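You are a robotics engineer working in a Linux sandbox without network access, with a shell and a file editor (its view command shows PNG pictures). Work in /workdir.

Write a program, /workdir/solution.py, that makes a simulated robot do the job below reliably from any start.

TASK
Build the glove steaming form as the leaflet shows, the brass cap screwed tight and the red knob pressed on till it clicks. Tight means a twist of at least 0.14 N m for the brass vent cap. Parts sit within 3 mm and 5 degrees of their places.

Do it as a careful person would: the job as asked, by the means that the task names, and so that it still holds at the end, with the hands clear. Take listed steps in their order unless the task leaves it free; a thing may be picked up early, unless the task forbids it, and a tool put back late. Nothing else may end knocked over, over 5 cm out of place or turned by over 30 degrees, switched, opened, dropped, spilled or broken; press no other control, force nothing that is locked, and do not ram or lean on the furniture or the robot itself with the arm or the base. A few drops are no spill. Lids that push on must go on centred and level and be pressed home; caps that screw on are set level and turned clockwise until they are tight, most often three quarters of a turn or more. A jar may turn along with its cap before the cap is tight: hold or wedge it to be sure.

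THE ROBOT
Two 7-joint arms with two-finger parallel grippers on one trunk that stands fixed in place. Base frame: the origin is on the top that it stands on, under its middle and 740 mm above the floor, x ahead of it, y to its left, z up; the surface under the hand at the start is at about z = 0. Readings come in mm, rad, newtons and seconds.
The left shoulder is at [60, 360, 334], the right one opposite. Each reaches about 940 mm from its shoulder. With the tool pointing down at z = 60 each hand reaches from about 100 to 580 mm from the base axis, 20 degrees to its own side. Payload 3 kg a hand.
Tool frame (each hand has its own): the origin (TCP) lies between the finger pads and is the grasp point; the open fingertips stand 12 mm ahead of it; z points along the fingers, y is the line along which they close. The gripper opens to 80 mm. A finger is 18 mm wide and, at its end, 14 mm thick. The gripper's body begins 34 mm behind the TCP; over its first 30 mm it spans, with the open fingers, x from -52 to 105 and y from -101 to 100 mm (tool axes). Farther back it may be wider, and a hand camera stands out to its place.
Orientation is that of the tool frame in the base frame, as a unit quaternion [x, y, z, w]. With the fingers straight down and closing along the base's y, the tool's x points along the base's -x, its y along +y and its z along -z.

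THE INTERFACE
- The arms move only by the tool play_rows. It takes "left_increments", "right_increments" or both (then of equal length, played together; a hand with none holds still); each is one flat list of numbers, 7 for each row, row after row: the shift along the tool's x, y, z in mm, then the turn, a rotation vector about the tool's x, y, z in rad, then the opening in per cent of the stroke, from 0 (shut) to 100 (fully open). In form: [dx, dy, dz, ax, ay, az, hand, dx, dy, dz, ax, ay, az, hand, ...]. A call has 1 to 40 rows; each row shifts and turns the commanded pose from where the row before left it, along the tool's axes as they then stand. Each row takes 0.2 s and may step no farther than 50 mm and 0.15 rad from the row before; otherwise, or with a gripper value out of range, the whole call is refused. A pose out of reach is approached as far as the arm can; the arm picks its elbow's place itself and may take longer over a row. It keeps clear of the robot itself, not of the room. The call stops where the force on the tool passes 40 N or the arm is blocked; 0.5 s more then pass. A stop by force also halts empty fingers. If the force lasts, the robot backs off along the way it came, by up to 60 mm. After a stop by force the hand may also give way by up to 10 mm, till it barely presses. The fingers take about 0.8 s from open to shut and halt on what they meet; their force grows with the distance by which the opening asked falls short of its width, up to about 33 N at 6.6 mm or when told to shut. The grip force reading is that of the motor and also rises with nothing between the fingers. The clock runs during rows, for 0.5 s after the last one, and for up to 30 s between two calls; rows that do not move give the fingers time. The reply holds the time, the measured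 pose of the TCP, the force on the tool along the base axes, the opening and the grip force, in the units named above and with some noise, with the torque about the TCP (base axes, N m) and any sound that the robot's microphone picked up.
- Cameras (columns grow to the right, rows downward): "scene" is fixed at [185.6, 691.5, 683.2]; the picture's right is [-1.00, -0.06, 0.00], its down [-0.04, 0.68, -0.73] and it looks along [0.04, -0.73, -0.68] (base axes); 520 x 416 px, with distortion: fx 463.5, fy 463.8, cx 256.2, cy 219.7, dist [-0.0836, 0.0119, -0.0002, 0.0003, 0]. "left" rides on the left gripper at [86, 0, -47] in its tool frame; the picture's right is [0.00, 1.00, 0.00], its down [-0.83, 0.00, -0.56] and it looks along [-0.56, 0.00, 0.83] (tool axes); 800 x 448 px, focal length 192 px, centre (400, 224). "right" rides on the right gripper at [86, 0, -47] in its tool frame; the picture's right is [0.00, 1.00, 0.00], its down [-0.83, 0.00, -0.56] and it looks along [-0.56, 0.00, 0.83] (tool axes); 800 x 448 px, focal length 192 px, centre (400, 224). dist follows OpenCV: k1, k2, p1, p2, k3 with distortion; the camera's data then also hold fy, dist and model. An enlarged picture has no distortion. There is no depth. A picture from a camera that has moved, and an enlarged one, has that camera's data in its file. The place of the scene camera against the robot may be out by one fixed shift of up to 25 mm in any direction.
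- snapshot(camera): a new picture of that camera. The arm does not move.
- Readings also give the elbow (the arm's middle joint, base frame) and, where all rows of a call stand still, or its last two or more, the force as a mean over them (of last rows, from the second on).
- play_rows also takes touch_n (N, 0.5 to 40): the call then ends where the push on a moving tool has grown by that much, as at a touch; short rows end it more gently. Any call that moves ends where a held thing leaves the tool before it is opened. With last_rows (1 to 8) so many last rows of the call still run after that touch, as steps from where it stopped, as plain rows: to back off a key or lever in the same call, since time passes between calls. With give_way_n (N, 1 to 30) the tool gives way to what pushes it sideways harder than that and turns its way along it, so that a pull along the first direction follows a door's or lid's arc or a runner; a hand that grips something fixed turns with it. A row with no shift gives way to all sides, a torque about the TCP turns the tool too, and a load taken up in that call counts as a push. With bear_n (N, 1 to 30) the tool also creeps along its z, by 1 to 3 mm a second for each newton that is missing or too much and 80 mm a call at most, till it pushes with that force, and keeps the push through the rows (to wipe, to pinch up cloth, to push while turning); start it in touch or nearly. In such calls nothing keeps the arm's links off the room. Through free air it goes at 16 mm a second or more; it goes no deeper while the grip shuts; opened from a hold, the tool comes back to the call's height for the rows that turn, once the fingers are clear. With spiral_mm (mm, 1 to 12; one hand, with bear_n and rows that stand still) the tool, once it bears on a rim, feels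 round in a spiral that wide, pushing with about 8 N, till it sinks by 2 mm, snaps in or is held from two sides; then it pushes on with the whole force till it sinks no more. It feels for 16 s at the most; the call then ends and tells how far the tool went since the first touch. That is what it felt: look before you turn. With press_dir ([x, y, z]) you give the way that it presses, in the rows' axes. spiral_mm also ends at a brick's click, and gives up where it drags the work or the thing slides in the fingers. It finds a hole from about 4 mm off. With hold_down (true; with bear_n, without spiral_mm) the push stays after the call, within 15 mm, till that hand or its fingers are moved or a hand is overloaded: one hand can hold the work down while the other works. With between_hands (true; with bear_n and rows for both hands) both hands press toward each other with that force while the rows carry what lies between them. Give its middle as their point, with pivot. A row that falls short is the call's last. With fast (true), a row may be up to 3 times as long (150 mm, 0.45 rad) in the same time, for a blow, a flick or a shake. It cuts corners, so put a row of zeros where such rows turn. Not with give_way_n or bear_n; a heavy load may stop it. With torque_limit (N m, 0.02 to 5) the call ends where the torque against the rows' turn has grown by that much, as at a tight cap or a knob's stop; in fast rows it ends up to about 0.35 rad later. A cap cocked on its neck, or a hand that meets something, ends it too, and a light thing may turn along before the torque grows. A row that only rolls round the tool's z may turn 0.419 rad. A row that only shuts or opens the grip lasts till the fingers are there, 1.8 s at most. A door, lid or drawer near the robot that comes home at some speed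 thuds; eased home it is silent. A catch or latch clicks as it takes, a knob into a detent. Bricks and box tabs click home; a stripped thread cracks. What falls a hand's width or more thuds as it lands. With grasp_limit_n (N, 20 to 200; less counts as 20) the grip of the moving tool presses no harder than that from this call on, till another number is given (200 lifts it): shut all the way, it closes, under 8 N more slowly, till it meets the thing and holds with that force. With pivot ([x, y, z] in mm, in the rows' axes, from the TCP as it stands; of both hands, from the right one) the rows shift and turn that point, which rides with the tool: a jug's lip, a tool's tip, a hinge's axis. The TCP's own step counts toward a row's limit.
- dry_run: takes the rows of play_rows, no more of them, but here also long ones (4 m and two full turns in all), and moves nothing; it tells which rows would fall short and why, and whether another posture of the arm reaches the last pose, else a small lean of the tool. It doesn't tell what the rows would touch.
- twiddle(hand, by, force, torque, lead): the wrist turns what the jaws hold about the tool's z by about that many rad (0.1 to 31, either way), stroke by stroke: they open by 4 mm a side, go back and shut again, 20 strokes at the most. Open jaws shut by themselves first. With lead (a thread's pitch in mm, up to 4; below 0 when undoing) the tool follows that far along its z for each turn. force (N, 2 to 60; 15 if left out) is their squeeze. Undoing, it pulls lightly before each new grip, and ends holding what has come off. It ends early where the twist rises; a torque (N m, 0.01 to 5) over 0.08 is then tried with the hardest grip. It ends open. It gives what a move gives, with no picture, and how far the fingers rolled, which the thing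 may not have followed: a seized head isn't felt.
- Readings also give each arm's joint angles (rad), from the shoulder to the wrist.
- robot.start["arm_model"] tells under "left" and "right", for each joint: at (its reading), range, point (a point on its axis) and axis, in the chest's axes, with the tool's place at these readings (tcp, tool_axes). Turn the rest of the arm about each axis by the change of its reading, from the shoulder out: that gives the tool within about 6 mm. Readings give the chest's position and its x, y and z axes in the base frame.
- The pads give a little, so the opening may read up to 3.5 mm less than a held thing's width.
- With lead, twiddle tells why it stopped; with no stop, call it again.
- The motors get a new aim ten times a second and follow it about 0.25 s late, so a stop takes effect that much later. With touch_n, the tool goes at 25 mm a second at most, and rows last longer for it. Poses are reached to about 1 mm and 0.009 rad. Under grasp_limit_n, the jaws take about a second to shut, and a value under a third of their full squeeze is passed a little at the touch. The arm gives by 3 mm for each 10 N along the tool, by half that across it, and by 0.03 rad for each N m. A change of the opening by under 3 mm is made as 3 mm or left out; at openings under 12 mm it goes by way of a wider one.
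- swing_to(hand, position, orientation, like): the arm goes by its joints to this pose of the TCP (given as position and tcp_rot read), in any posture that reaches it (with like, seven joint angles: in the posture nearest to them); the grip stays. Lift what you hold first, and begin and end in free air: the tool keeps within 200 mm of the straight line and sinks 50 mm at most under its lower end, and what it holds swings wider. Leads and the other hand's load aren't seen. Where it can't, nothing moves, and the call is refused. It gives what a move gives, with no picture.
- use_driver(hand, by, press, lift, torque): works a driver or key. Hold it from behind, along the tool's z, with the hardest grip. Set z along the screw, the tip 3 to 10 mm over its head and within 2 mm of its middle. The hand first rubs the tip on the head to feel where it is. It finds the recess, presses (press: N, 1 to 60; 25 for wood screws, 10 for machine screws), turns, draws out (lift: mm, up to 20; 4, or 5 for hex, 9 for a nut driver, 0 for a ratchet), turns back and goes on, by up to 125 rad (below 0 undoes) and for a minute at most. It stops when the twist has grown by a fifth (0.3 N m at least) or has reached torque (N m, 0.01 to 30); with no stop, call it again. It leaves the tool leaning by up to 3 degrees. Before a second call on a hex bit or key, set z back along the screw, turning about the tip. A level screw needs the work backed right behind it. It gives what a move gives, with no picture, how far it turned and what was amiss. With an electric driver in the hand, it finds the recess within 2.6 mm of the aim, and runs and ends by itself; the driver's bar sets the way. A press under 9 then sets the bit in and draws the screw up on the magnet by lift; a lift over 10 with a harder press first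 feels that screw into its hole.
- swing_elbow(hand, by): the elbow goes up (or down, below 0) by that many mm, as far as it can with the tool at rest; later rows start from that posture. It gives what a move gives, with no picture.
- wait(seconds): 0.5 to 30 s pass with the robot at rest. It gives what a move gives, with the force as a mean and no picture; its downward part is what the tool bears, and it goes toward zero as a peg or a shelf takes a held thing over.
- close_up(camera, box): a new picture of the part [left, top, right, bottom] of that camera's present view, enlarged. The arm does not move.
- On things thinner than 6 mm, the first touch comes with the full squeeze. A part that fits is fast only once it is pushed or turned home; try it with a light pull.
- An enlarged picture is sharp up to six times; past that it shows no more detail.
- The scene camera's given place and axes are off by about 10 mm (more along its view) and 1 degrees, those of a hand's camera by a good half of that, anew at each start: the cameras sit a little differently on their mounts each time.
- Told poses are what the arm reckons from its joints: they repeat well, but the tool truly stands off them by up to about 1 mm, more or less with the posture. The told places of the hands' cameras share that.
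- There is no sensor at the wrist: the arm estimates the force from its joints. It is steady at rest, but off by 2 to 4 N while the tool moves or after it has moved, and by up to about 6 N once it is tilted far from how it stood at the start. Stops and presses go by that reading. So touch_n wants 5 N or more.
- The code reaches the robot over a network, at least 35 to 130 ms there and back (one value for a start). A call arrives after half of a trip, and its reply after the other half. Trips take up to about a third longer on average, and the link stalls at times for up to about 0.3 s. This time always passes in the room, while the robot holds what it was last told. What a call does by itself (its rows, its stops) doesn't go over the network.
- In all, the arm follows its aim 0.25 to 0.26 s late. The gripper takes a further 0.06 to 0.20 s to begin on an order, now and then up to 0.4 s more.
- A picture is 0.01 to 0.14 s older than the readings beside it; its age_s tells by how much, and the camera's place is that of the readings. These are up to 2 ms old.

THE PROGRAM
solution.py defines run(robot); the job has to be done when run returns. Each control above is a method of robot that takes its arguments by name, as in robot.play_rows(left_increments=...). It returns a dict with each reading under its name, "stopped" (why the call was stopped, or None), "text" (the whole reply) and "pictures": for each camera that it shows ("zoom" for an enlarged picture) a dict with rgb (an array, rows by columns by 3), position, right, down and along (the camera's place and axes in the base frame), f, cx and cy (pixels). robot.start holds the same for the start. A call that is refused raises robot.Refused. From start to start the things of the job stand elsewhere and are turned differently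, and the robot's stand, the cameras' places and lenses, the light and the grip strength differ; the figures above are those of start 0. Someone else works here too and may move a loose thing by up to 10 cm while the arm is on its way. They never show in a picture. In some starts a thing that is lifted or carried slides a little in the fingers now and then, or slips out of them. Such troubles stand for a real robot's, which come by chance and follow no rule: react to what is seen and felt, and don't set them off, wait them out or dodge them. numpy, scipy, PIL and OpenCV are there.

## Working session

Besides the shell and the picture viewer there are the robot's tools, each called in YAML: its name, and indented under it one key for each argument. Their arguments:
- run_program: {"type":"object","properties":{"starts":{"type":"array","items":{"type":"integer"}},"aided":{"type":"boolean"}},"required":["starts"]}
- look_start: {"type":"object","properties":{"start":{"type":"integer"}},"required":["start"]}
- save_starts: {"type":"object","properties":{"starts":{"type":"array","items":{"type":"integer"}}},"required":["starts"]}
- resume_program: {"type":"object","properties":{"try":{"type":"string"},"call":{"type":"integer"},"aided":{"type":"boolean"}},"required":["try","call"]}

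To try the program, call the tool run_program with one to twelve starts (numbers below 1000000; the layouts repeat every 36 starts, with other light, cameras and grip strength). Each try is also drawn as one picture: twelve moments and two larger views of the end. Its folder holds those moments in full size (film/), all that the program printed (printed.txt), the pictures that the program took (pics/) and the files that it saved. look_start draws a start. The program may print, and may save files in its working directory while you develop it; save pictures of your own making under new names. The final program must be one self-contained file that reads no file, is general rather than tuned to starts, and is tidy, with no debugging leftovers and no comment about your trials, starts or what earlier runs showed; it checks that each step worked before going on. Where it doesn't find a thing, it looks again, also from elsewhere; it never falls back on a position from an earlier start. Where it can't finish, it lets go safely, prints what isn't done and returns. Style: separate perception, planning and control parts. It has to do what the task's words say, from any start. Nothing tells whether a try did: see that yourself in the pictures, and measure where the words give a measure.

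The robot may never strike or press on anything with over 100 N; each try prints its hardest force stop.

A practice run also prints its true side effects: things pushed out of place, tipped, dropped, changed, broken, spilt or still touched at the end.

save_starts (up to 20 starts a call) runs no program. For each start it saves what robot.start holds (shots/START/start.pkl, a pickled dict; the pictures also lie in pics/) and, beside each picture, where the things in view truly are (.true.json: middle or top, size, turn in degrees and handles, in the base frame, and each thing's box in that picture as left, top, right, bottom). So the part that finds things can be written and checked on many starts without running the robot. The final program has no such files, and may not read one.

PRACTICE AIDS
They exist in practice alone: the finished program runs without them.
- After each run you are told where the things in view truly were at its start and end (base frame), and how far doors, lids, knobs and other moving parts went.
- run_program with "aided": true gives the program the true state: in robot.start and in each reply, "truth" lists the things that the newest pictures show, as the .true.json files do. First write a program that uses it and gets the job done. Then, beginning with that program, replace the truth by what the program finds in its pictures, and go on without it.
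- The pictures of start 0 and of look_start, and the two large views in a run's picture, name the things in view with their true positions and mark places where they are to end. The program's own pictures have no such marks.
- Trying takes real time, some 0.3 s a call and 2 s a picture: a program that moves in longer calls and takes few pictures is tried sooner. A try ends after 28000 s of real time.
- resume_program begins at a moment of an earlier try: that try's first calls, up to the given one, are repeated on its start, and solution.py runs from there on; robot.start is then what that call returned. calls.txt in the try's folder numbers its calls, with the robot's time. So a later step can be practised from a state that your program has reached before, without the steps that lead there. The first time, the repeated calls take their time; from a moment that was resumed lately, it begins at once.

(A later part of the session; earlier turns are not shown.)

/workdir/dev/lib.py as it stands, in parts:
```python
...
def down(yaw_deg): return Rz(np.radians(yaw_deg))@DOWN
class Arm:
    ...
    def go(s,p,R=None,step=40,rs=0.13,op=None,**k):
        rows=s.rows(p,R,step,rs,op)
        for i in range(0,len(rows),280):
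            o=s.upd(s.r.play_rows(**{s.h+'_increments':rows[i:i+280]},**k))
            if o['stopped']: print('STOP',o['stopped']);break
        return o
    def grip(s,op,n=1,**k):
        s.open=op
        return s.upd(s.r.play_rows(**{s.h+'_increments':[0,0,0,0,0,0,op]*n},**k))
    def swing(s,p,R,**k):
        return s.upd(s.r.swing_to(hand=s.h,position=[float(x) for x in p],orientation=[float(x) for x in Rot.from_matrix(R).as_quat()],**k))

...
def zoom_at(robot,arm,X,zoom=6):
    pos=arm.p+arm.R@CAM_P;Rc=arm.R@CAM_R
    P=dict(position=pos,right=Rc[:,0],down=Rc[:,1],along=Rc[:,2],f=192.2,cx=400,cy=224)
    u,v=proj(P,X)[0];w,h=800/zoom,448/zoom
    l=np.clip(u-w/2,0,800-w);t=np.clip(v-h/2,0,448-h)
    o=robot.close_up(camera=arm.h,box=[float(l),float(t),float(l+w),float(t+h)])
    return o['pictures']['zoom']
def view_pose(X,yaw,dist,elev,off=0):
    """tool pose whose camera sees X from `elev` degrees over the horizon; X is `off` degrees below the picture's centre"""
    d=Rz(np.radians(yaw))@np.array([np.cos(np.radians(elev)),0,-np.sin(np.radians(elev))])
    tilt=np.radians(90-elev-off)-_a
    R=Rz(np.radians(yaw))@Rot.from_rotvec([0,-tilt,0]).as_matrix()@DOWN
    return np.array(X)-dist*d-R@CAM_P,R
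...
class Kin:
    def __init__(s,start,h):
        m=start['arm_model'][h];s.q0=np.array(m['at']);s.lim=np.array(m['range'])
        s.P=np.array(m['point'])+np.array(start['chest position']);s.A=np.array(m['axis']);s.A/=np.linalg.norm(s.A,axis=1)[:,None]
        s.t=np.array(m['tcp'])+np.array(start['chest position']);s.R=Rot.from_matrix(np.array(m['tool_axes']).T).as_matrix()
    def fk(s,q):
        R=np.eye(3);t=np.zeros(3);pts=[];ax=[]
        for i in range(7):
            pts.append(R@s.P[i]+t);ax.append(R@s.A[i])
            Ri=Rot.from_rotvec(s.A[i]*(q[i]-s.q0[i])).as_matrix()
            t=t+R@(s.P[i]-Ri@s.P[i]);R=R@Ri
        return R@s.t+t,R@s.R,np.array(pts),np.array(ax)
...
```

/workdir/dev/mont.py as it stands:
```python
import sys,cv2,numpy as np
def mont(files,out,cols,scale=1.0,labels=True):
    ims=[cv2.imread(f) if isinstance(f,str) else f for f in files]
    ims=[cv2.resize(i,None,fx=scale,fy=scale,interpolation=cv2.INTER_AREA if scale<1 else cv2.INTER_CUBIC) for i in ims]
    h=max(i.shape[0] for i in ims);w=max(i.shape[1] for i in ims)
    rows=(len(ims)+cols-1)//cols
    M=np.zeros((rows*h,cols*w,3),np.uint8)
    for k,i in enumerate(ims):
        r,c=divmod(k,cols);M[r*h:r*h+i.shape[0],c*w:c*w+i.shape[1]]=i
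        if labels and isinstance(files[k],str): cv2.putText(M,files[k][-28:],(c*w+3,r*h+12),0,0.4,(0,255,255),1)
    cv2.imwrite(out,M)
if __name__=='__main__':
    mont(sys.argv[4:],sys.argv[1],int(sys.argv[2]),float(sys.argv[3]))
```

```bash
cd /workdir; cd $(ls -d runs/* | tail -1); cat printed.txt; python3 ../../dev/mont.py ../../dev/m.png 2 1 g*.png
```

```text
{'stopped': None, 'text': "right hand would fall short: row 1 (row 1: the arm would meet the robot's body; short by 198.0 mm and 0.0 rad; no clear posture reaches the last pose from here)", 'right hand would fall short': "row 1 (row 1: the arm would meet the robot's body; short by 198.0 mm and 0.0 rad; no clear posture reaches the last pose from here)", 'truth': [{'name': 'glove form base', 'centre': [347.0, 234.0, 49.0], 'size': [190.0, 150.0, 97.0], 'yaw': 85.0, 'tilt': 0, 'foot_top_z': [0.0, 97.0]}, {'name': 'cuff block', 'centre': [341.0, -9.0, 23.0], 'size': [68.0, 38.0, 45.0], 'yaw': -116.0, 'tilt': 0, 'foot_top_z': [0.0, 45.0]}, {'name': 'palm plate', 'centre': [135.0, 65.0, 41.0], 'size': [107.0, 24.0, 82.0], 'yaw': 7.0, 'tilt': 0, 'foot_top_z': [0.0, 82.0]}, {'name': 'medium finger', 'centre': [360.0, -340.0, 46.0], 'size': [17.0, 17.0, 80.0], 'yaw': -89.0, 'tilt': 0, 'foot_top_z': [6.0, 86.0]}, {'name': 'long finger', 'centre': [356.0, -160.0, 53.0], 'size': [17.0, 17.0, 94.0], 'yaw': -89.0, 'tilt': 0, 'foot_top_z': [6.0, 100.0]}, {'name': 'medium finger', 'centre': [358.0, -250.0, 46.0], 'size': [17.0, 17.0, 80.0], 'yaw': -89.0, 'tilt': 0, 'foot_top_z': [6.0, 86.0]}, {'name': 'short finger', 'centre': [411.0, -91.0, 31.0], 'size': [17.0, 17.0, 63.0], 'yaw': 45.0, 'tilt': 0, 'foot_top_z': [0.0, 63.0]}, {'name': 'thick thumb', 'centre': [258.0, -157.0, 11.0], 'size': [22.0, 22.0, 70.0], 'yaw': 45.0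, 'tilt': 90, 'foot_top_z': [0.0, 22.0]}, {'name': 'valve knob', 'centre': [262.0, -256.0, 9.0], 'size': [32.0, 32.0, 18.0], 'yaw': 103.0, 'tilt': 0, 'foot_top_z': [0.0, 18.0]}, {'name': 'brass vent cap', 'centre': [502.0, -70.0, 8.0], 'size': [28.0, 28.0, 16.0], 'yaw': 139.0, 'tilt': 0, 'foot_top_z': [0.0, 16.0]}, {'name': 'banded glove pair', 'centre': [590.0, -329.0, 30.0], 'size': [90.0, 205.0, 20.0], 'yaw': -86.0, 'tilt': 0, 'foot_top_z': [20.0, 40.0]}, {'name': 'finger rack', 'centre': [358.0, -250.0, 11.0], 'size': [230.0, 50.0, 22.0], 'yaw': -89.0, 'tilt': 0, 'foot_top_z': [0.0, 22.0]}, {'name': 'banded glove pair', 'centre': [591.0, -331.0, 10.0], 'size': [90.0, 205.0, 20.0], 'yaw': -84.0, 'tilt': 0, 'foot_top_z': [0.0, 20.0]}, {'name': 'leaflet', 'centre': [576.0, 361.0, 133.0], 'size': [420.0, 193.0, 265.0], 'yaw': -96.0, 'tilt': 0, 'foot_top_z': [0.0, 265.0]}, {'name': 'banded glove pair', 'centre': [582.0, -486.0, 30.0], 'size': [90.0, 205.0, 20.0], 'yaw': -91.0, 'tilt': 0, 'foot_top_z': [20.0, 40.0]}, {'name': 'banded glove pair', 'centre': [577.0, -479.0, 10.0], 'size': [90.0, 205.0, 20.0], 'yaw': -97.0, 'tilt': 0, 'foot_top_z': [0.0, 20.0]}], 'pictures': {}} 0.2158203125
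every row is in reach
every row is in reach
right hand would fall short: row 4 (row 4: the arm would meet the other arm; short by 66.0 mm and 0.0 rad; no clear posture reaches the last pose from here; it does with the tool turned by [0.524, 0.0, 0.0] rad about the base axes)
time: 6.0 left_position: [450.2, 149.8, 399.5] left_tcp_rot: [-0.706, 0.708, 0.001, -0.003] left_for ... _joint angles: [0.415, -0.297, -0.347, 2.375, 0.349, 1.061, 0.241]
right_elbow: [55.1, -393.1, 659.0]
chest position: [-0.1, 0.1, 334.2]
chest axes: [[1.0, 0.0, 0.0], [0.0, 1.0, 0.0], [0.0, 0.0, 1.0]]
want [ 0.424 -0.298 -0.357  2.375  0.349  1.063  0.237] got [ 0.415 -0.297 -0.347  2.375  0.349  1.061  0.241] [-0.386 -0.384  0.307] [-0.02  -0.206  0.314] 1.040457010269165 6.0
down [ 0.422 -0.234 -0.354  2.445  0.401  0.946  0.168]
up   [ 0.403 -0.298 -0.337  2.375  0.349  1.063  0.241]
time: 10.7 left_position: [450.1, 149.9, 399.5] left_tcp_rot: [-0.706, 0.708, 0.001, -0.002] left_fo ... ht_joint angles: [0.426, -0.3, -0.358, 2.374, 0.34, 1.063, -1.251]
right_elbow: [54.1, -394.3, 658.9]
chest position: [-0.1, 0.1, 334.2]
chest axes: [[1.0, 0.0, 0.0], [0.0, 1.0, 0.0], [0.0, 0.0, 1.0]]
want [ 0.403 -0.298 -0.337  2.375  0.349  1.063 -1.259] got [ 0.426 -0.3   -0.358  2.374  0.34   1.063 -1.251] [-0.085 -0.281 -0.137] [-0.113 -0.19   0.081] 1.8385167121887207 2.799999999999999
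down [ 0.436 -0.234 -0.37   2.442  0.393  0.949 -1.325]
up   [ 0.419 -0.3   -0.351  2.374  0.34   1.063 -1.25 ]
time: 15.3 left_position: [450.2, 150.0, 399.5] left_tcp_rot: [-0.706, 0.708, 0.001, -0.002] left_fo ... joint angles: [-0.134, -0.099, 0.002, 2.173, 0.339, 1.265, 0.251]
right_elbow: [111.0, -367.1, 657.0]
chest position: [-0.1, 0.1, 334.2]
chest axes: [[1.0, 0.0, 0.0], [0.0, 1.0, 0.0], [0.0, 0.0, 1.0]]
want [-0.181 -0.1    0.049  2.174  0.34   1.263  0.25 ] got [-0.134 -0.099  0.002  2.173  0.339  1.265  0.251] [0.049 0.282 0.204] [-0.091  0.358  0.351] 1.9294626712799072 2.700000000000001
down [-0.129 -0.044  0.003  2.241  0.356  1.147  0.211]
up   [-0.131 -0.101  0.     2.175  0.337  1.264  0.251]
time: 18.1 left_position: [450.2, 149.9, 399.5] left_tcp_rot: [-0.706, 0.708, 0.002, -0.002] left_fo ... t_joint angles: [-0.12, -0.103, 0.01, 2.176, 0.339, 1.264, 0.253]
right_elbow: [110.0, -365.0, 657.0]
chest position: [-0.1, 0.1, 334.2]
chest axes: [[1.0, 0.0, 0.0], [0.0, 1.0, 0.0], [0.0, 0.0, 1.0]]
want [-0.111 -0.101  0.     2.175  0.337  1.264  0.251] got [-0.12  -0.103  0.01   2.176  0.339  1.264  0.253] [0.419 0.046 0.202] [0.185 0.849 0.767] 0.8163242340087891 0.9000000000000021
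down [-0.117 -0.047  0.012  2.244  0.358  1.147  0.213]
up   [-0.119 -0.105  0.009  2.178  0.339  1.264  0.255]
```

View /workdir/dev/m.png

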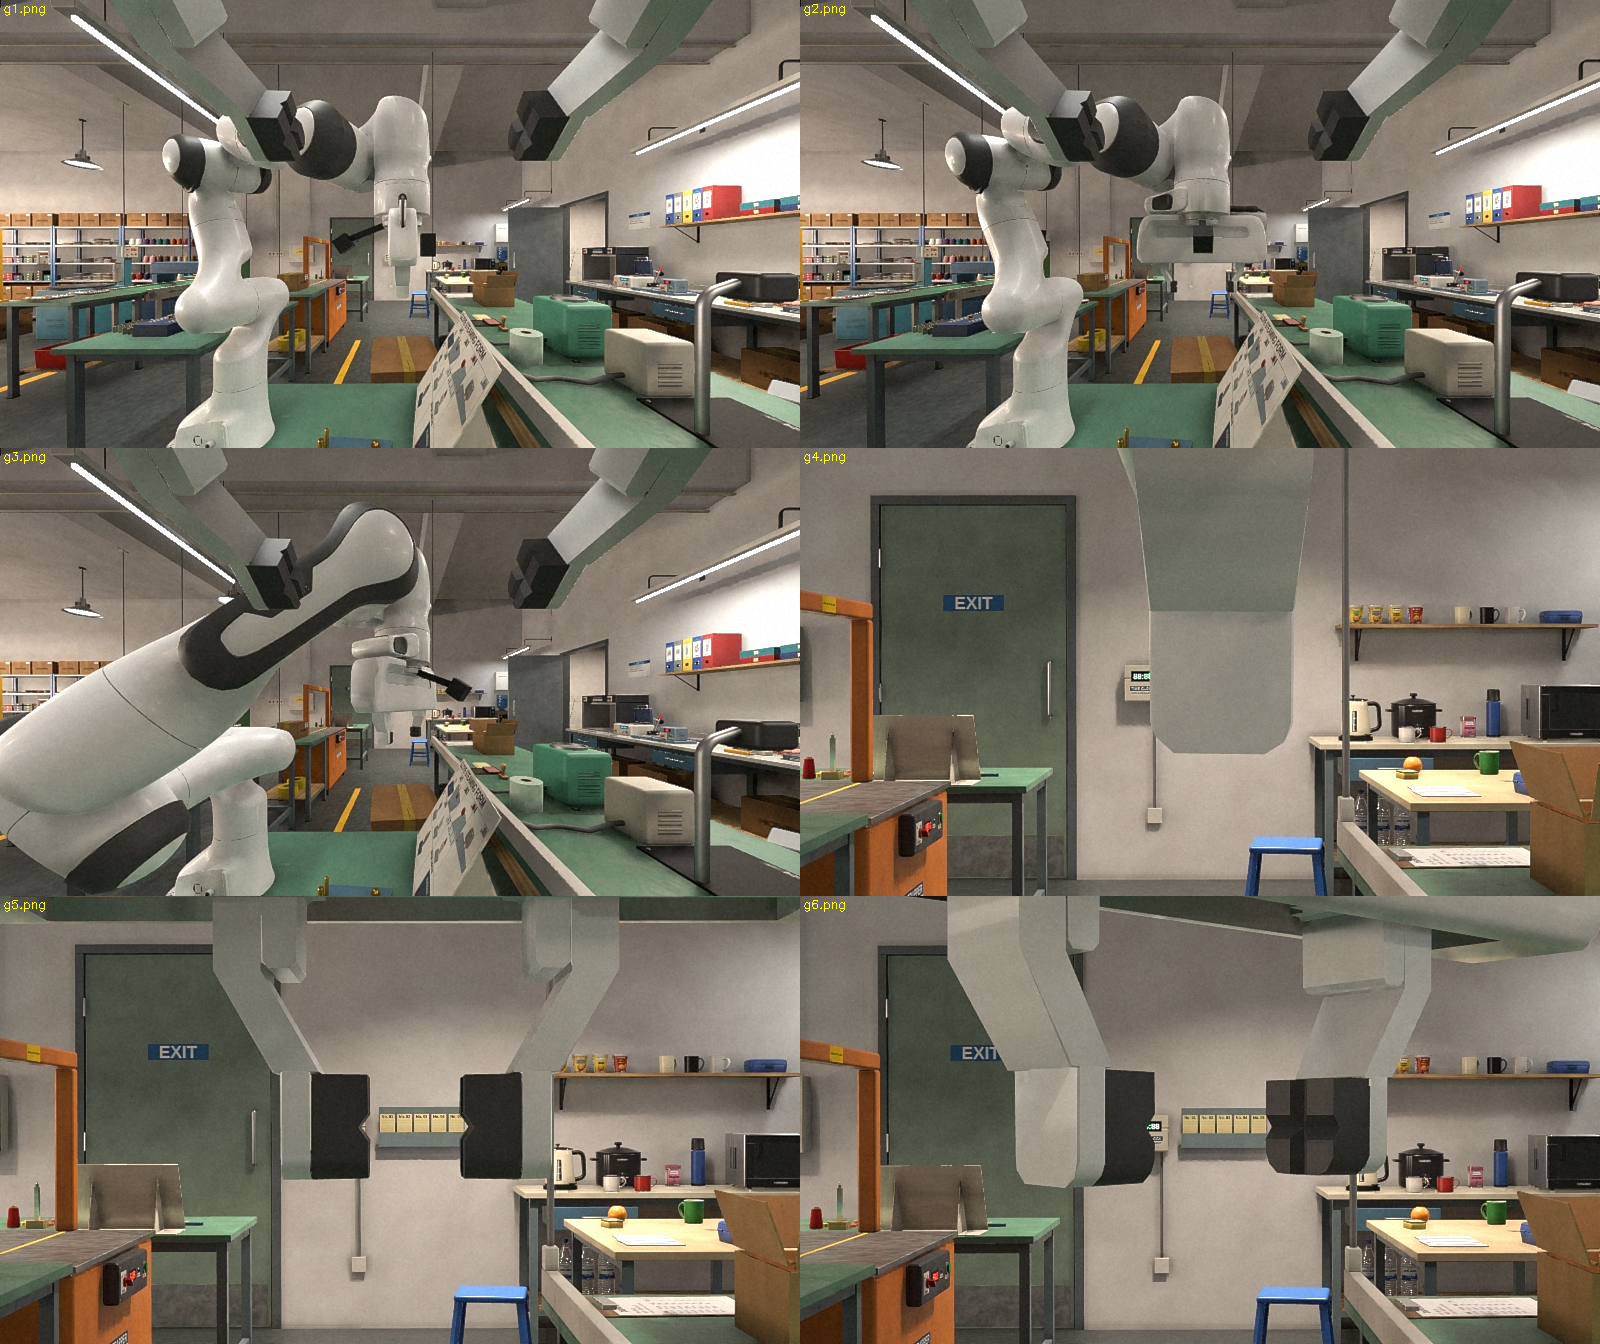

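```bash
cd /workdir; mkdir -p src
cat > src/a_geometry.py <<'E'
import cv2
import numpy as np
from scipy.spatial.transform import Rotation

# =============================================================================
# Geometry (mm and rad; a pose is a 4 x 4 matrix)
# =============================================================================

X, Y, Z = np.eye(3)
DOWN = np.diag([-1.0, 1.0, -1.0])       # fingers down, camera looking along the base's x
HANDS = ("left", "right")


def unit(v):
    v = np.asarray(v, float)
    return v / np.maximum(np.linalg.norm(v, axis=-1, keepdims=True), 1e-12)


def turn(axis, angle):
    """Rotation matrices about one axis, for one angle or an array of them."""
    k = np.cross(np.eye(3), axis)
    angle = np.asarray(angle, float)[..., None, None]
    return np.eye(3) + np.sin(angle) * k + (1 - np.cos(angle)) * (k @ k)


def pose(place=(0, 0, 0), rotation=np.eye(3)):
    place, rotation = np.asarray(place, float), np.asarray(rotation, float)
    out = np.zeros(np.broadcast_shapes(place.shape[:-1], rotation.shape[:-2]) + (4, 4))
    out[..., :3, :3], out[..., :3, 3], out[..., 3, 3] = rotation, place, 1.0
    return out


def inverse(frame):
    back = np.swapaxes(frame[..., :3, :3], -1, -2)
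    return pose(-(back @ frame[..., :3, 3:])[..., 0], back)


def carry(frame, points):
    """Points given in a frame (or a stack of frames), in that frame's parent."""
    points = np.asarray(points, float)
    if points.ndim == 1:
        return frame[..., :3, :3] @ points + frame[..., :3, 3]
    return points @ np.swapaxes(frame[..., :3, :3], -1, -2) + frame[..., None, :3, 3]


def shifted(frame, by):
    out = np.array(frame)
    out[..., :3, 3] += by
    return out


def nudge(step):
    """The pose for a shift and a rotation vector."""
    return pose(step[:3], Rotation.from_rotvec(step[3:]).as_matrix())


def difference(frame, other):
    """Shift and rotation vector from one pose to another, in the first one's axes."""
    rel = inverse(frame) @ other
    return np.r_[rel[:3, 3], Rotation.from_matrix(rel[:3, :3]).as_rotvec()]


def between(first, last, shares):
    step = difference(first, last)
    return np.array([first @ nudge(step * share) for share in shares])


def angle_between(a, b):
    return np.arccos(np.clip(np.sum(unit(a) * unit(b), -1), -1, 1))


def wrap(angle):
    return (angle + np.pi) % (2 * np.pi) - np.pi


def heading(frame):
    return np.arctan2(frame[..., 1, 0], frame[..., 0, 0])


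def grid(*axes):
    """Every combination of the values, one row for each."""
    return np.stack(np.meshgrid(*axes, indexing="ij"), -1).reshape(-1, len(axes)).astype(float)

E
cat > src/f_kinematics.py <<'E'

# =============================================================================
# Planning: kinematics
# =============================================================================

# Spheres (link, x, y, z, radius) that cover an arm stretched straight up, from its shoulder.
ARM_SPHERES = np.array(
    [(1, 0, y, 0, 60) for y in (-75, -25, 25, 75)]
    + [(2, 0, -30, 70, 60), (2, 0, 30, 70, 60), (2, 0, 0, 125, 62), (2, 0, 0, 175, 60)]
    + [(3, 0, 0, 220, 60), (3, 30, 0, 265, 64)] + [(3, 82, y, 316, 58) for y in (-55, 0, 55)]
    + [(4, 25, 0, 370, 66), (4, 0, 0, 420, 60)]
    + [(5, 0, 0, 475, 60)] + [(5, 0, y, z, r) for s in (-1, 1) for y, z, r in
                              ((s * 35, 525, 50), (s * 70, 580, 42), (s * 82, 635, 42), (s * 72, 700, 56))]
    + [(6, 0, 0, 700, 58), (6, -45, 0, 690, 56), (6, -88, 0, 662, 48), (6, -88, 0, 700, 48),
       (6, -88, 0, 738, 48), (7, -88, 0, 775, 48)], float)


class Kinematics:
    """Forward and inverse kinematics of one arm, built from the robot's own arm model."""

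    def __init__(self, start, hand):
        model = start["arm_model"][hand]
        chest = pose(start["chest position"], np.transpose(start["chest axes"]))
        self.limits = np.array(model["range"])
        self.points, self.axes = carry(chest, model["point"]), unit(model["axis"]) @ chest[:3, :3].T
        self.tool = chest @ pose(model["tcp"], Rotation.from_matrix(np.transpose(model["tool_axes"])).as_matrix())
        links = self.links(-np.array(model["at"]))
        self.points = np.array([carry(f, p) for f, p in zip(links, self.points)])
        self.axes = np.array([f[:3, :3] @ a for f, a in zip(links, self.axes)])
        self.tool = links[6] @ self.tool
        self.shoulder, self.wrist = self.points[1], self.points[5]
        self.side = np.sign(self.shoulder[1])

    def joint(self, index, angle):
        rotation = turn(self.axes[index], angle)
        return pose(self.points[index] - rotation @ self.points[index], rotation)

    def links(self, joints):
        """How each of the seven links has moved from the stretched posture."""
        frames = [self.joint(0, joints[..., 0])]
        for index in range(1, 7):
            frames.append(frames[-1] @ self.joint(index, joints[..., index]))
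        return np.stack(frames, -3)

    def forward(self, joints):
        return self.links(np.asarray(joints, float))[..., 6, :, :] @ self.tool

    def spheres(self, links):
        """Centres of the arm's spheres for the link poses."""
        frames = links[..., ARM_SPHERES[:, 0].astype(int) - 1, :3, :]
        centres = np.c_[ARM_SPHERES[:, 1:4] + self.shoulder, np.ones(len(ARM_SPHERES))]
        return (frames @ centres[..., None])[..., 0]

    def slack(self, joints):
        """Distance of the nearest joint from its end."""
        return np.minimum(joints - self.limits[:, 0], self.limits[:, 1] - joints).min(-1)

    def postures(self, targets, count=44):
        """All postures for each tool pose, over a range of the last joint; NaN where there is none."""
        last = np.linspace(*self.limits[6], count + 2)[1:-1]
        moved = (targets @ inverse(self.tool))[:, None] @ self.joint(6, -last)
        reach = np.linalg.norm(carry(moved, self.wrist) - self.shoulder, axis=-1)
        upper, fore = self.shoulder - self.points[3], self.wrist - self.points[3]
        a, b = np.linalg.norm(upper), np.linalg.norm(fore)
        with np.errstate(invalid="ignore"):
            elbow = self._angle(3, fore, upper) % (2 * np.pi) - np.arccos((a * a + b * b - reach ** 2) / (2 * a * b))
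            before = carry(self.joint(3, -elbow), self.shoulder) - self.wrist
            after = carry(inverse(moved), self.shoulder) - self.wrist
            found = []
            for sign in (1, -1):
                roll, bend = self._two_turns(4, 5, after, before, sign)
                outer = turn(self.axes[3], elbow) @ turn(self.axes[4], roll) @ turn(self.axes[5], bend)
                inner = moved[..., :3, :3] @ np.swapaxes(outer, -1, -2)
                for lean in (1, -1):
                    first, second = self._two_turns(0, 1, self.axes[2], inner @ self.axes[2], lean)
                    rest = np.swapaxes(turn(self.axes[0], first) @ turn(self.axes[1], second), -1, -2) @ inner
                    third = self._angle(2, self.axes[1], rest @ self.axes[1])
                    found.append(np.stack([first, second, third, elbow, roll, bend, last + 0 * elbow], -1))
        return np.concatenate(found, 1)

    def _angle(self, index, start, end):
        """The turn of a joint that takes one direction to another."""
        axis = self.axes[index]
        return np.arctan2(np.cross(start, end) @ axis, np.sum(start * end, -1) - (start @ axis) * (end @ axis))

    def _two_turns(self, outer, inner, start, end, sign):
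        """The turns of two joints with square, crossing axes that take one vector to another."""
        u, v = end @ self.axes[outer], start @ self.axes[inner] + 0 * end[..., 0]
        w = sign * np.sqrt(np.sum(end * end, -1) - u * u - v * v)
        middle = np.stack([u, v, w], -1) @ [self.axes[outer], self.axes[inner], np.cross(self.axes[outer], self.axes[inner])]
        return self._angle(outer, middle, end), self._angle(inner, start + 0 * end, middle)

    def follow(self, joints, targets, rounds=6):
        """The postures that reach the tool poses with the least joint motion; NaN where they do not."""
        joints = np.array(joints, float)
        for _ in range(rounds):
            links = self.links(joints)
            tool = links[:, 6] @ self.tool
            error = np.c_[(targets[:, :3, 3] - tool[:, :3, 3]) / 300,
                          0.5 * np.cross(tool[:, :3, :3], targets[:, :3, :3], axis=1).sum(2)]
            axes = np.einsum("njab,jb->nja", links[..., :3, :3], self.axes)
            points = np.einsum("njab,jb->nja", links[..., :3, :3], self.points) + links[..., :3, 3]
            jacobian = np.concatenate([np.cross(axes, tool[:, None, :3, 3] - points) / 300, axes], 2)
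            square = np.swapaxes(jacobian, 1, 2) @ jacobian + 2e-4 * np.eye(6)
            joints += np.clip(jacobian @ np.linalg.solve(square, error[..., None]), -0.4, 0.4)[..., 0]
        joints[~(np.linalg.norm(error, axis=1) < 3e-3)] = np.nan
        return joints

E
cat > dev/t_kin.py <<'E'
import pickle,time,sys
exec(open('src/a_geometry.py').read());exec(open('src/f_kinematics.py').read())
np.set_printoptions(precision=3,suppress=True,linewidth=150)
d=pickle.load(open('shots/2/start.pkl','rb'))
for h in HANDS:
    K=Kinematics(d,h);print(K.points,K.axes,K.tool)
    T=K.forward(d[h+'_joint angles']);print(T[:3,3],d[h+'_position'])
    t=time.time();Q=K.postures(np.array([T]*1000));print(time.time()-t);Q=Q[0]
    ok=K.slack(Q)>0;print(ok.sum(),np.abs(K.forward(Q[ok])-T).max())
    print(Q[ok][::4])
log=pickle.load(open('runs/006_start2/log.pkl','rb'))
K=Kinematics(d,'left');ims=[]
for z,p,R,q in log[:3]:
    im=z['rgb'][...,::-1].copy()
    C=K.spheres(K.links(q))
    for c,r in zip(C,ARM_SPHERES[:,4]):
        dd=c-z['position'];zz=dd@z['along']
        if zz>50: cv2.circle(im,(int(z['cx']+z['f']*dd@z['right']/zz),int(z['cy']+z['f']*dd@z['down']/zz)),int(r*z['f']/zz),(0,0,255),1)
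    ims.append(cv2.resize(im[::-1,::-1][:,:560],None,fx=1.6,fy=1.6))
sys.path.insert(0,'dev');from mont import mont
mont(ims,'dev/m.png',2)
E
python3 dev/t_kin.py
```

```text
[[  59.9    360.1    334.2  ]
 [  59.9    360.1    334.2  ]
 [  59.923  360.139  650.258]
 [ 142.424  360.153  650.213]
 [  59.906  360.132 1034.168]
 [  59.906  360.132 1034.168]
 [ -28.118  360.147 1141.176]] [[ 0.  0. -1.]
 [-0.  1. -0.]
 [-0. -0. -1.]
 [-0.  1. -0.]
 [-0. -0. -1.]
 [-0.  1. -0.]
 [-0. -0. -1.]] [[   1.      -0.       0.     -28.108]
 [   0.       1.       0.     360.154]
 [  -0.      -0.       1.    1241.176]
 [   0.       0.       0.       1.   ]]
[516.574 214.423 272.982] [516.7, 215.1, 273.1]
0.14113974571228027
29 0.04851422373656078
[[-1.483 -1.711  1.175  2.252  1.428  1.965 -0.595]
 [-1.021 -0.459  1.275  2.355  0.528  0.998 -0.086]
 [ 1.073 -0.176 -0.753  2.38  -0.154  0.897  0.423]
 [ 1.806 -0.81  -1.353  2.317 -0.858  1.21   0.932]
 [ 1.847  1.159 -1.816  2.284  1.104  1.477 -0.467]
 [ 2.276  0.313 -1.997  2.37   0.355  0.936  0.041]
 [-1.526  0.43   1.884  2.358 -0.497  0.984  0.678]
 [-1.102  1.558  1.911  2.258 -1.34   1.823  1.186]]
[[  59.9   -359.9    334.2  ]
 [  59.9   -359.9    334.2  ]
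 [  59.856 -359.924  650.232]
 [ 142.407 -359.911  650.269]
 [  59.962 -359.961 1034.311]
 [  59.962 -359.961 1034.311]
 [ -28.007 -359.91  1141.331]] [[ 0.  0.  1.]
 [-0.  1.  0.]
 [-0.  0.  1.]
 [-0.  1.  0.]
 [ 0. -0.  1.]
 [ 0.  1.  0.]
 [ 0. -0.  1.]] [[   1.       0.       0.     -28.087]
 [  -0.       1.      -0.    -359.921]
 [  -0.       0.       1.    1241.331]
 [   0.       0.       0.       1.   ]]
[ 493.28  -237.097  338.149] [493.1, -236.9, 338.3]
0.12544465065002441
28 0.07013244129234408
[[-1.385 -1.408  1.11   2.261  1.142  1.81  -0.595]
 [-0.76  -0.519  0.937  2.354  0.453  1.155 -0.086]
 [ 0.818 -0.339 -0.507  2.372 -0.183  1.077  0.423]
 [ 1.683 -0.93  -1.145  2.308 -0.831  1.414  0.932]
 [ 1.916  1.098 -1.99   2.29   0.951  1.544 -0.467]
 [ 2.637  0.399 -2.419  2.366  0.293  1.1    0.041]
 [-1.599  0.728  2.049  2.331 -0.664  1.274  0.805]]
```

View /workdir/dev/m.png

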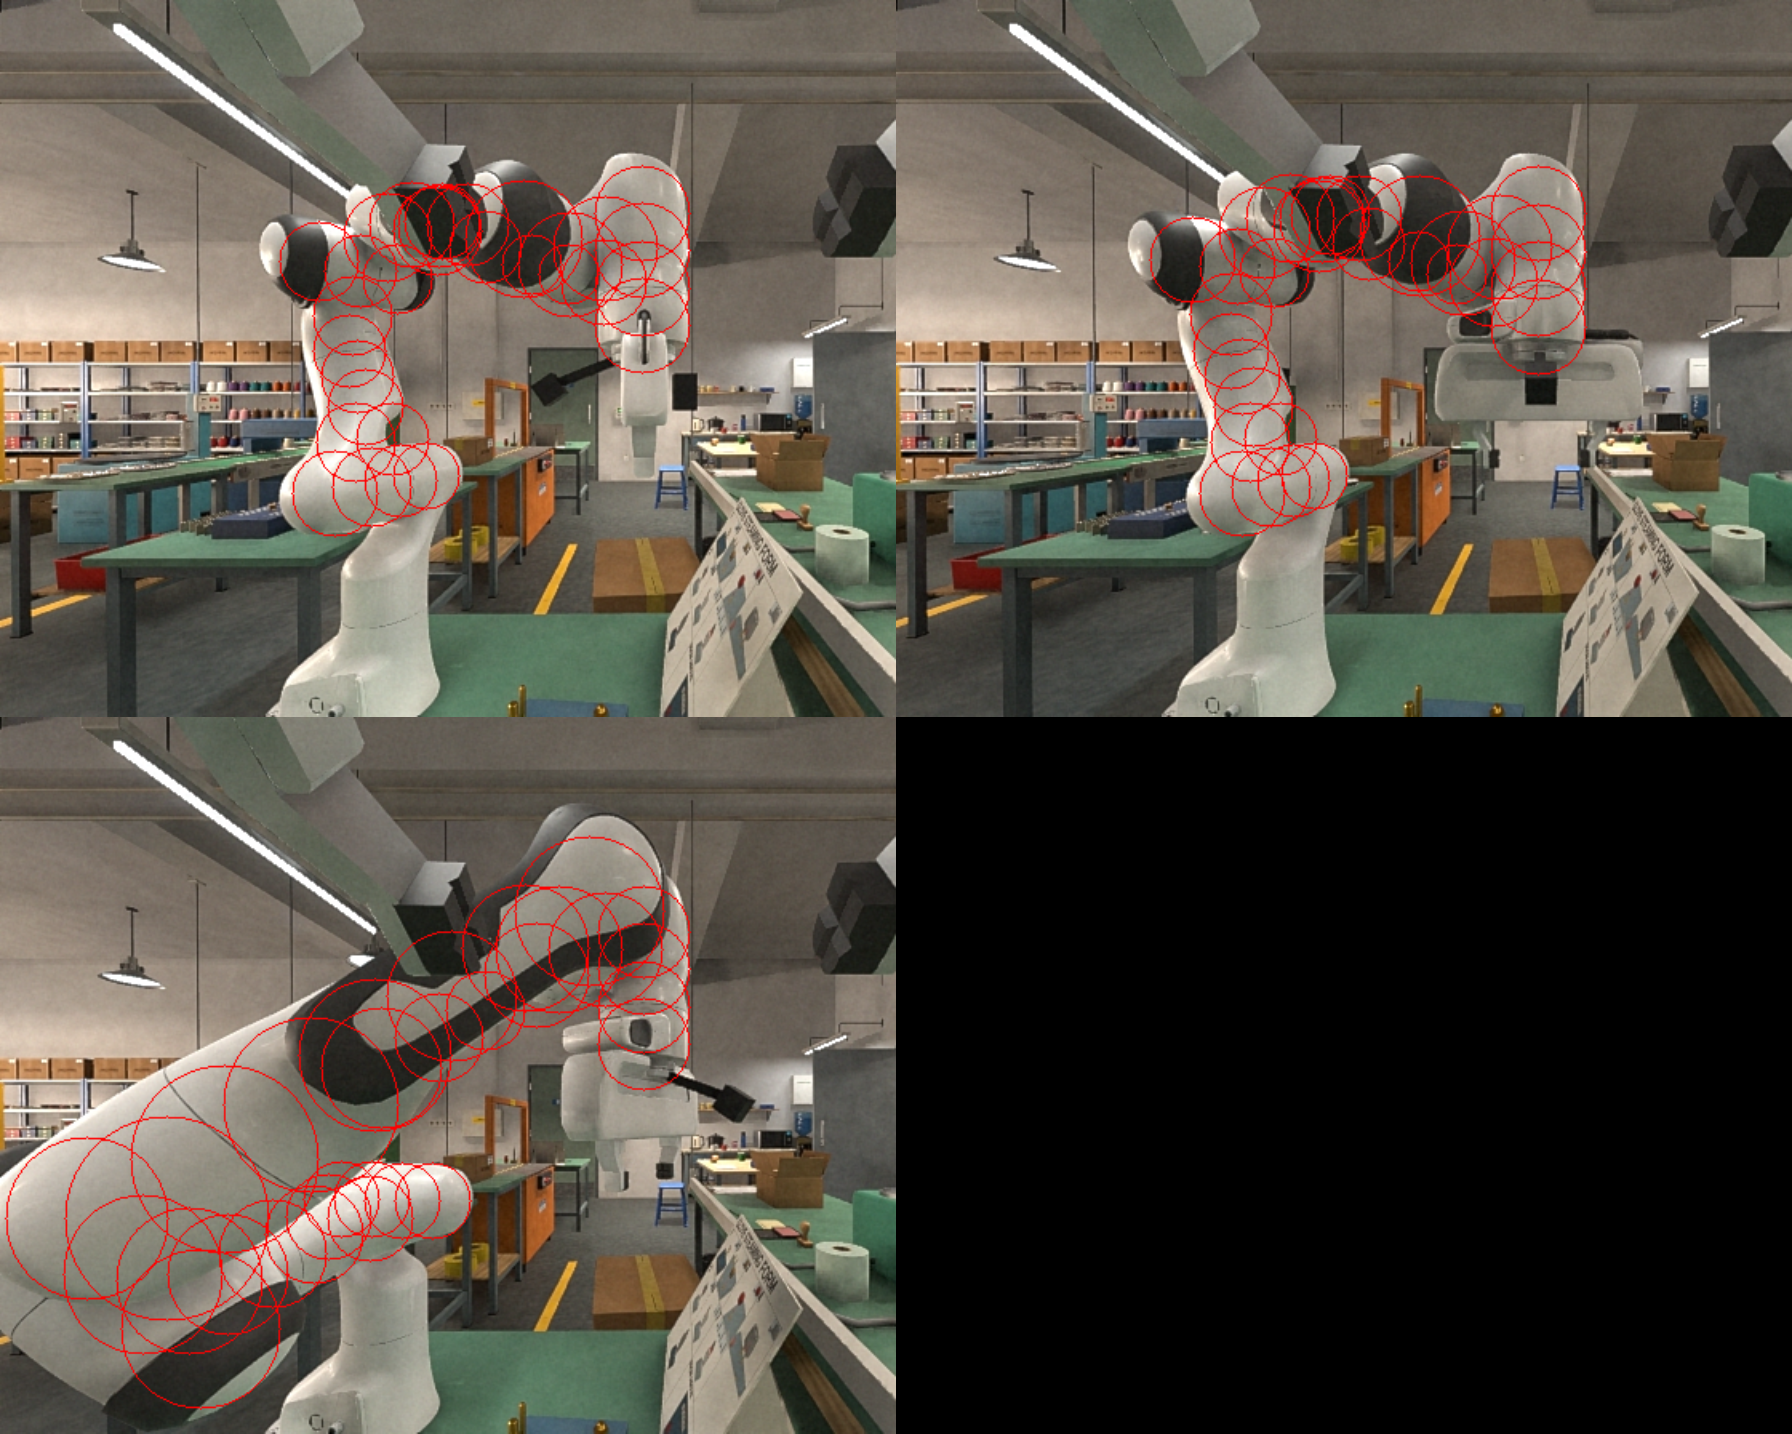

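```bash
cd /workdir; cat > solution.py <<'E'
import sys,os,time,re
sys.path.insert(0,'/workdir/dev')
from lib import *
import cv2
np.set_printoptions(precision=3,suppress=True,linewidth=150)
def chain(arm,poses):
    p,R=arm.p,arm.R;out=[]
    for p2,R2 in poses:
        out+=list(R.T@(np.array(p2)-p))+list(Rot.from_matrix(R.T@R2).as_rotvec())+[arm.open];p,R=np.array(p2,float),R2
    return [float(x) for x in out]
def run(robot):
    L=Arm(robot,'left');A=Arm(robot,'right')
    K=Kin(robot.start,'right');KL=Kin(robot.start,'left')
    L.go(L.p+[0,0,120]);A.go(A.p+[0,0,80])
    q=np.array([-1.2,-0.3,0,2.0,0,1.44,0]);p,R,_,_=K.fk(q);A.swing(p,R,like=list(q))
    L.go([350,0,400],down(-60))
    def probe(name,a,b,R):
        rows=chain(L,[(a,R),(b,R)])
        t=robot.dry_run(left_increments=rows)['text']
        m=re.search(r'row 2: (.*?); short by ([\d.]+)',t)
        if m and 'row 1' not in t:
            d=np.array(a,float)-b;print(name,m.group(1),np.array(b)+d/np.linalg.norm(d)*float(m.group(2)))
        else: print(name,t)
    for op in (100,40):
      L.grip(op)
      for yaw in (-180,-135,-90,-45,0):
        probe(f'R base from +y op{op} yaw{yaw}',[150,-100,10],[60,-360,10],down(yaw+0.01))
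        probe(f'R base from +x op{op} yaw{yaw}',[280,-270,10],[60,-360,10],down(yaw+0.01))
    for z in (10,60,150,300,500):
        for yaw in (-180,-90):
            probe(f'pole from +x z{z} yaw{yaw}',[300,0,z],[-100,0,z],down(yaw+.01))
    for x in (-60,0,60):
        for yaw in (-135,-90):
            probe(f'pole from +y x{x} yaw{yaw}',[x+100,130,10],[x,-50,10],down(yaw+.01))
    log=[]
    L.grip(100)
    for X,yaw,d,el in (([0,0,100],-150,450,30),([0,0,400],-150,400,5),([0,0,50],-100,350,45),([40,0,0],-150,450,75),([60,-360,80],-110,450,40)):
        p,R=view_pose(X,yaw,d,el,-15)
        try: L.swing(p,R)
        except robot.Refused as e: print(e);continue
        z=zoom_at(robot,L,X,1.4);log.append((z,L.p,L.R,L.q));cv2.imwrite(f'g{len(log)}.png',z['rgb'][::-1,::-1,::-1])
    pickle.dump(log,open('log.pkl','wb'))
E
cat > dev/last.sh <<'E'
ls -d /workdir/runs/* | tail -${1:-1}
E
chmod +x dev/last.sh
```

```text
(no output)
```

run_program:
  starts: [2]
  aided: true

```text
start 2: the program ran to its end; ended at 21 s after 52 calls; force stops 0; side effects: none; picture: runs/007_start2/film.png
truly, at the start (base frame, mm): glove form base middle [347.0, 234.0, 49.0], turned 85.0 degrees; cuff block middle [341.0, -9.0, 23.0], turned -116.0 degrees; palm plate middle [135.0, 65.0, 41.0], turned 7.0 degrees; medium finger middle [360.0, -340.0, 46.0], turned -89.0 degrees; long finger middle [356.0, -160.0, 53.0], turned -89.0 degrees; medium finger middle [358.0, -250.0, 46.0], turned -89.0 degrees; short finger middle [411.0, -91.0, 31.0], turned 45.0 degrees; thick thumb middle [258.0, -157.0, 11.0], turned 45.0 degrees; valve knob middle [262.0, -256.0, 9.0], turned 103.0 degrees; brass vent cap middle [502.0, -70.0, 8.0], turned 139.0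 degrees; leaflet middle [576.0, 361.0, 133.0], turned -96.0 degrees; banded glove pair middle [590.0, -329.0, 30.0], turned -86.0 degrees; finger rack middle [358.0, -250.0, 11.0], turned -89.0 degrees; banded glove pair middle [591.0, -331.0, 10.0], turned -84.0 degrees; banded glove pair middle [582.0, -486.0, 30.0], turned -91.0 degrees; banded glove pair middle [577.0, -479.0, 10.0], turned -97.0 degrees
truly, at the end (base frame, mm): glove form base middle [347.0, 234.0, 49.0], turned 85.0 degrees; palm plate middle [135.0, 65.0, 41.0], turned 7.0 degrees; medium finger middle [360.0, -340.0, 46.0], turned -89.0 degrees; medium finger middle [358.0, -250.0, 46.0], turned -89.0 degrees; short finger middle [411.0, -91.0, 31.0], turned 45.0 degrees; valve knob middle [262.0, -256.0, 9.0], turned 103.0 degrees; brass vent cap middle [502.0, -70.0, 8.0], turned 139.0 degrees; finger rack middle [358.0, -250.0, 11.0], turned -89.0 degrees
 yaw-45 the arm would meet the robot's body [ 244.184 -284.652   10.   ]
R base from +y op100 yaw0 the arm would meet the robot's body [ 127.058 -166.278   10.   ]
R base from +x op100 yaw0 the arm would meet the robot's body [ 252.514 -281.244   10.   ]
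R base from +y op40 yaw-180 the arm would meet the robot's body [ 127.058 -166.278   10.   ]
R base from +x op40 yaw-180 the arm would meet the robot's body [ 208.088 -299.419   10.   ]
R base from +y op40 yaw-135 the arm would meet the robot's body [ 112.011 -209.747   10.   ]
R base from +x op40 yaw-135 the arm would meet the robot's body [ 207.162 -299.797   10.   ]
R base from +y op40 yaw-90 the arm would meet the robot's body [ 112.665 -207.857   10.   ]
R base from +x op40 yaw-90 the arm would meet the robot's body [ 246.96  -283.516   10.   ]
R base from +y op40 yaw-45 the arm would meet the robot's body [ 124.768 -172.893   10.   ]
R base from +x op40 yaw-45 the arm would meet the robot's body [ 244.184 -284.652   10.   ]
R base from +y op40 yaw0 the arm would meet the robot's body [ 127.058 -166.278   10.   ]
R base from +x op40 yaw0 the arm would meet the robot's body [ 252.514 -281.244   10.   ]
pole from +x z10 yaw-180 the arm would meet the robot's body [86.  0. 10.]
pole from +x z10 yaw-90 the arm would meet the robot's body [150.   0.  10.]
pole from +x z60 yaw-180 the arm would meet the robot's body [71.  0. 60.]
pole from +x z60 yaw-90 the arm would meet the robot's body [123.   0.  60.]
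pole from +x z150 yaw-180 the arm would meet the robot's body [ 51.   0. 150.]
pole from +x z150 yaw-90 the arm would meet the robot's body [100.   0. 150.]
pole from +x z300 yaw-180 the arm would meet the robot's body [ 17.   0. 300.]
pole from +x z300 yaw-90 the arm would meet the robot's body [ 66.   0. 300.]
pole from +x z500 yaw-180 the arm would meet the robot's body [-26.   0. 500.]
pole from +x z500 yaw-90 the arm would meet the robot's body [ 22.   0. 500.]
pole from +y x-60 yaw-135 the arm would meet the robot's body [15.76  86.369 10.   ]
pole from +y x-60 yaw-90 the arm would meet the robot's body [16.246 87.243 10.   ]
pole from +y x0 yaw-135 the arm would meet the robot's body [ 87.901 108.222  10.   ]
pole from +y x0 yaw-90 the arm would meet the robot's body [ 84.988 102.978  10.   ]
pole from +y x60 yaw-135 the arm would meet the robot's body [138.674  91.613  10.   ]
pole from +y x60 yaw-90 the arm would meet the robot's body [140.131  94.236  10.   ]
it found no way there; nothing moved
```

```bash
cd /workdir; cd $(dev/last.sh); cat printed.txt|cut -c1-200; python3 ../../dev/mont.py ../../dev/m.png 2 1 g*.png
```

```text
R base from +y op100 yaw-180 the arm would meet the robot's body [ 127.058 -166.278   10.   ]
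R base from +x op100 yaw-180 the arm would meet the robot's body [ 208.088 -299.419   10.   ]
R base from +y op100 yaw-135 the arm would meet the robot's body [ 112.011 -209.747   10.   ]
R base from +x op100 yaw-135 the arm would meet the robot's body [ 207.162 -299.797   10.   ]
R base from +y op100 yaw-90 the arm would meet the robot's body [ 112.665 -207.857   10.   ]
R base from +x op100 yaw-90 the arm would meet the robot's body [ 246.96  -283.516   10.   ]
R base from +y op100 yaw-45 the arm would meet the robot's body [ 124.768 -172.893   10.   ]
R base from +x op100 yaw-45 the arm would meet the robot's body [ 244.184 -284.652   10.   ]
R base from +y op100 yaw0 the arm would meet the robot's body [ 127.058 -166.278   10.   ]
R base from +x op100 yaw0 the arm would meet the robot's body [ 252.514 -281.244   10.   ]
R base from +y op40 yaw-180 the arm would meet the robot's body [ 127.058 -166.278   10.   ]
R base from +x op40 yaw-180 the arm would meet the robot's body [ 208.088 -299.419   10.   ]
R base from +y op40 yaw-135 the arm would meet the robot's body [ 112.011 -209.747   10.   ]
R base from +x op40 yaw-135 the arm would meet the robot's body [ 207.162 -299.797   10.   ]
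R base from +y op40 yaw-90 the arm would meet the robot's body [ 112.665 -207.857   10.   ]
R base from +x op40 yaw-90 the arm would meet the robot's body [ 246.96  -283.516   10.   ]
R base from +y op40 yaw-45 the arm would meet the robot's body [ 124.768 -172.893   10.   ]
R base from +x op40 yaw-45 the arm would meet the robot's body [ 244.184 -284.652   10.   ]
R base from +y op40 yaw0 the arm would meet the robot's body [ 127.058 -166.278   10.   ]
R base from +x op40 yaw0 the arm would meet the robot's body [ 252.514 -281.244   10.   ]
pole from +x z10 yaw-180 the arm would meet the robot's body [86.  0. 10.]
pole from +x z10 yaw-90 the arm would meet the robot's body [150.   0.  10.]
pole from +x z60 yaw-180 the arm would meet the robot's body [71.  0. 60.]
pole from +x z60 yaw-90 the arm would meet the robot's body [123.   0.  60.]
pole from +x z150 yaw-180 the arm would meet the robot's body [ 51.   0. 150.]
pole from +x z150 yaw-90 the arm would meet the robot's body [100.   0. 150.]
pole from +x z300 yaw-180 the arm would meet the robot's body [ 17.   0. 300.]
pole from +x z300 yaw-90 the arm would meet the robot's body [ 66.   0. 300.]
pole from +x z500 yaw-180 the arm would meet the robot's body [-26.   0. 500.]
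pole from +x z500 yaw-90 the arm would meet the robot's body [ 22.   0. 500.]
pole from +y x-60 yaw-135 the arm would meet the robot's body [15.76  86.369 10.   ]
pole from +y x-60 yaw-90 the arm would meet the robot's body [16.246 87.243 10.   ]
pole from +y x0 yaw-135 the arm would meet the robot's body [ 87.901 108.222  10.   ]
pole from +y x0 yaw-90 the arm would meet the robot's body [ 84.988 102.978  10.   ]
pole from +y x60 yaw-135 the arm would meet the robot's body [138.674  91.613  10.   ]
pole from +y x60 yaw-90 the arm would meet the robot's body [140.131  94.236  10.   ]
it found no way there; nothing moved
```

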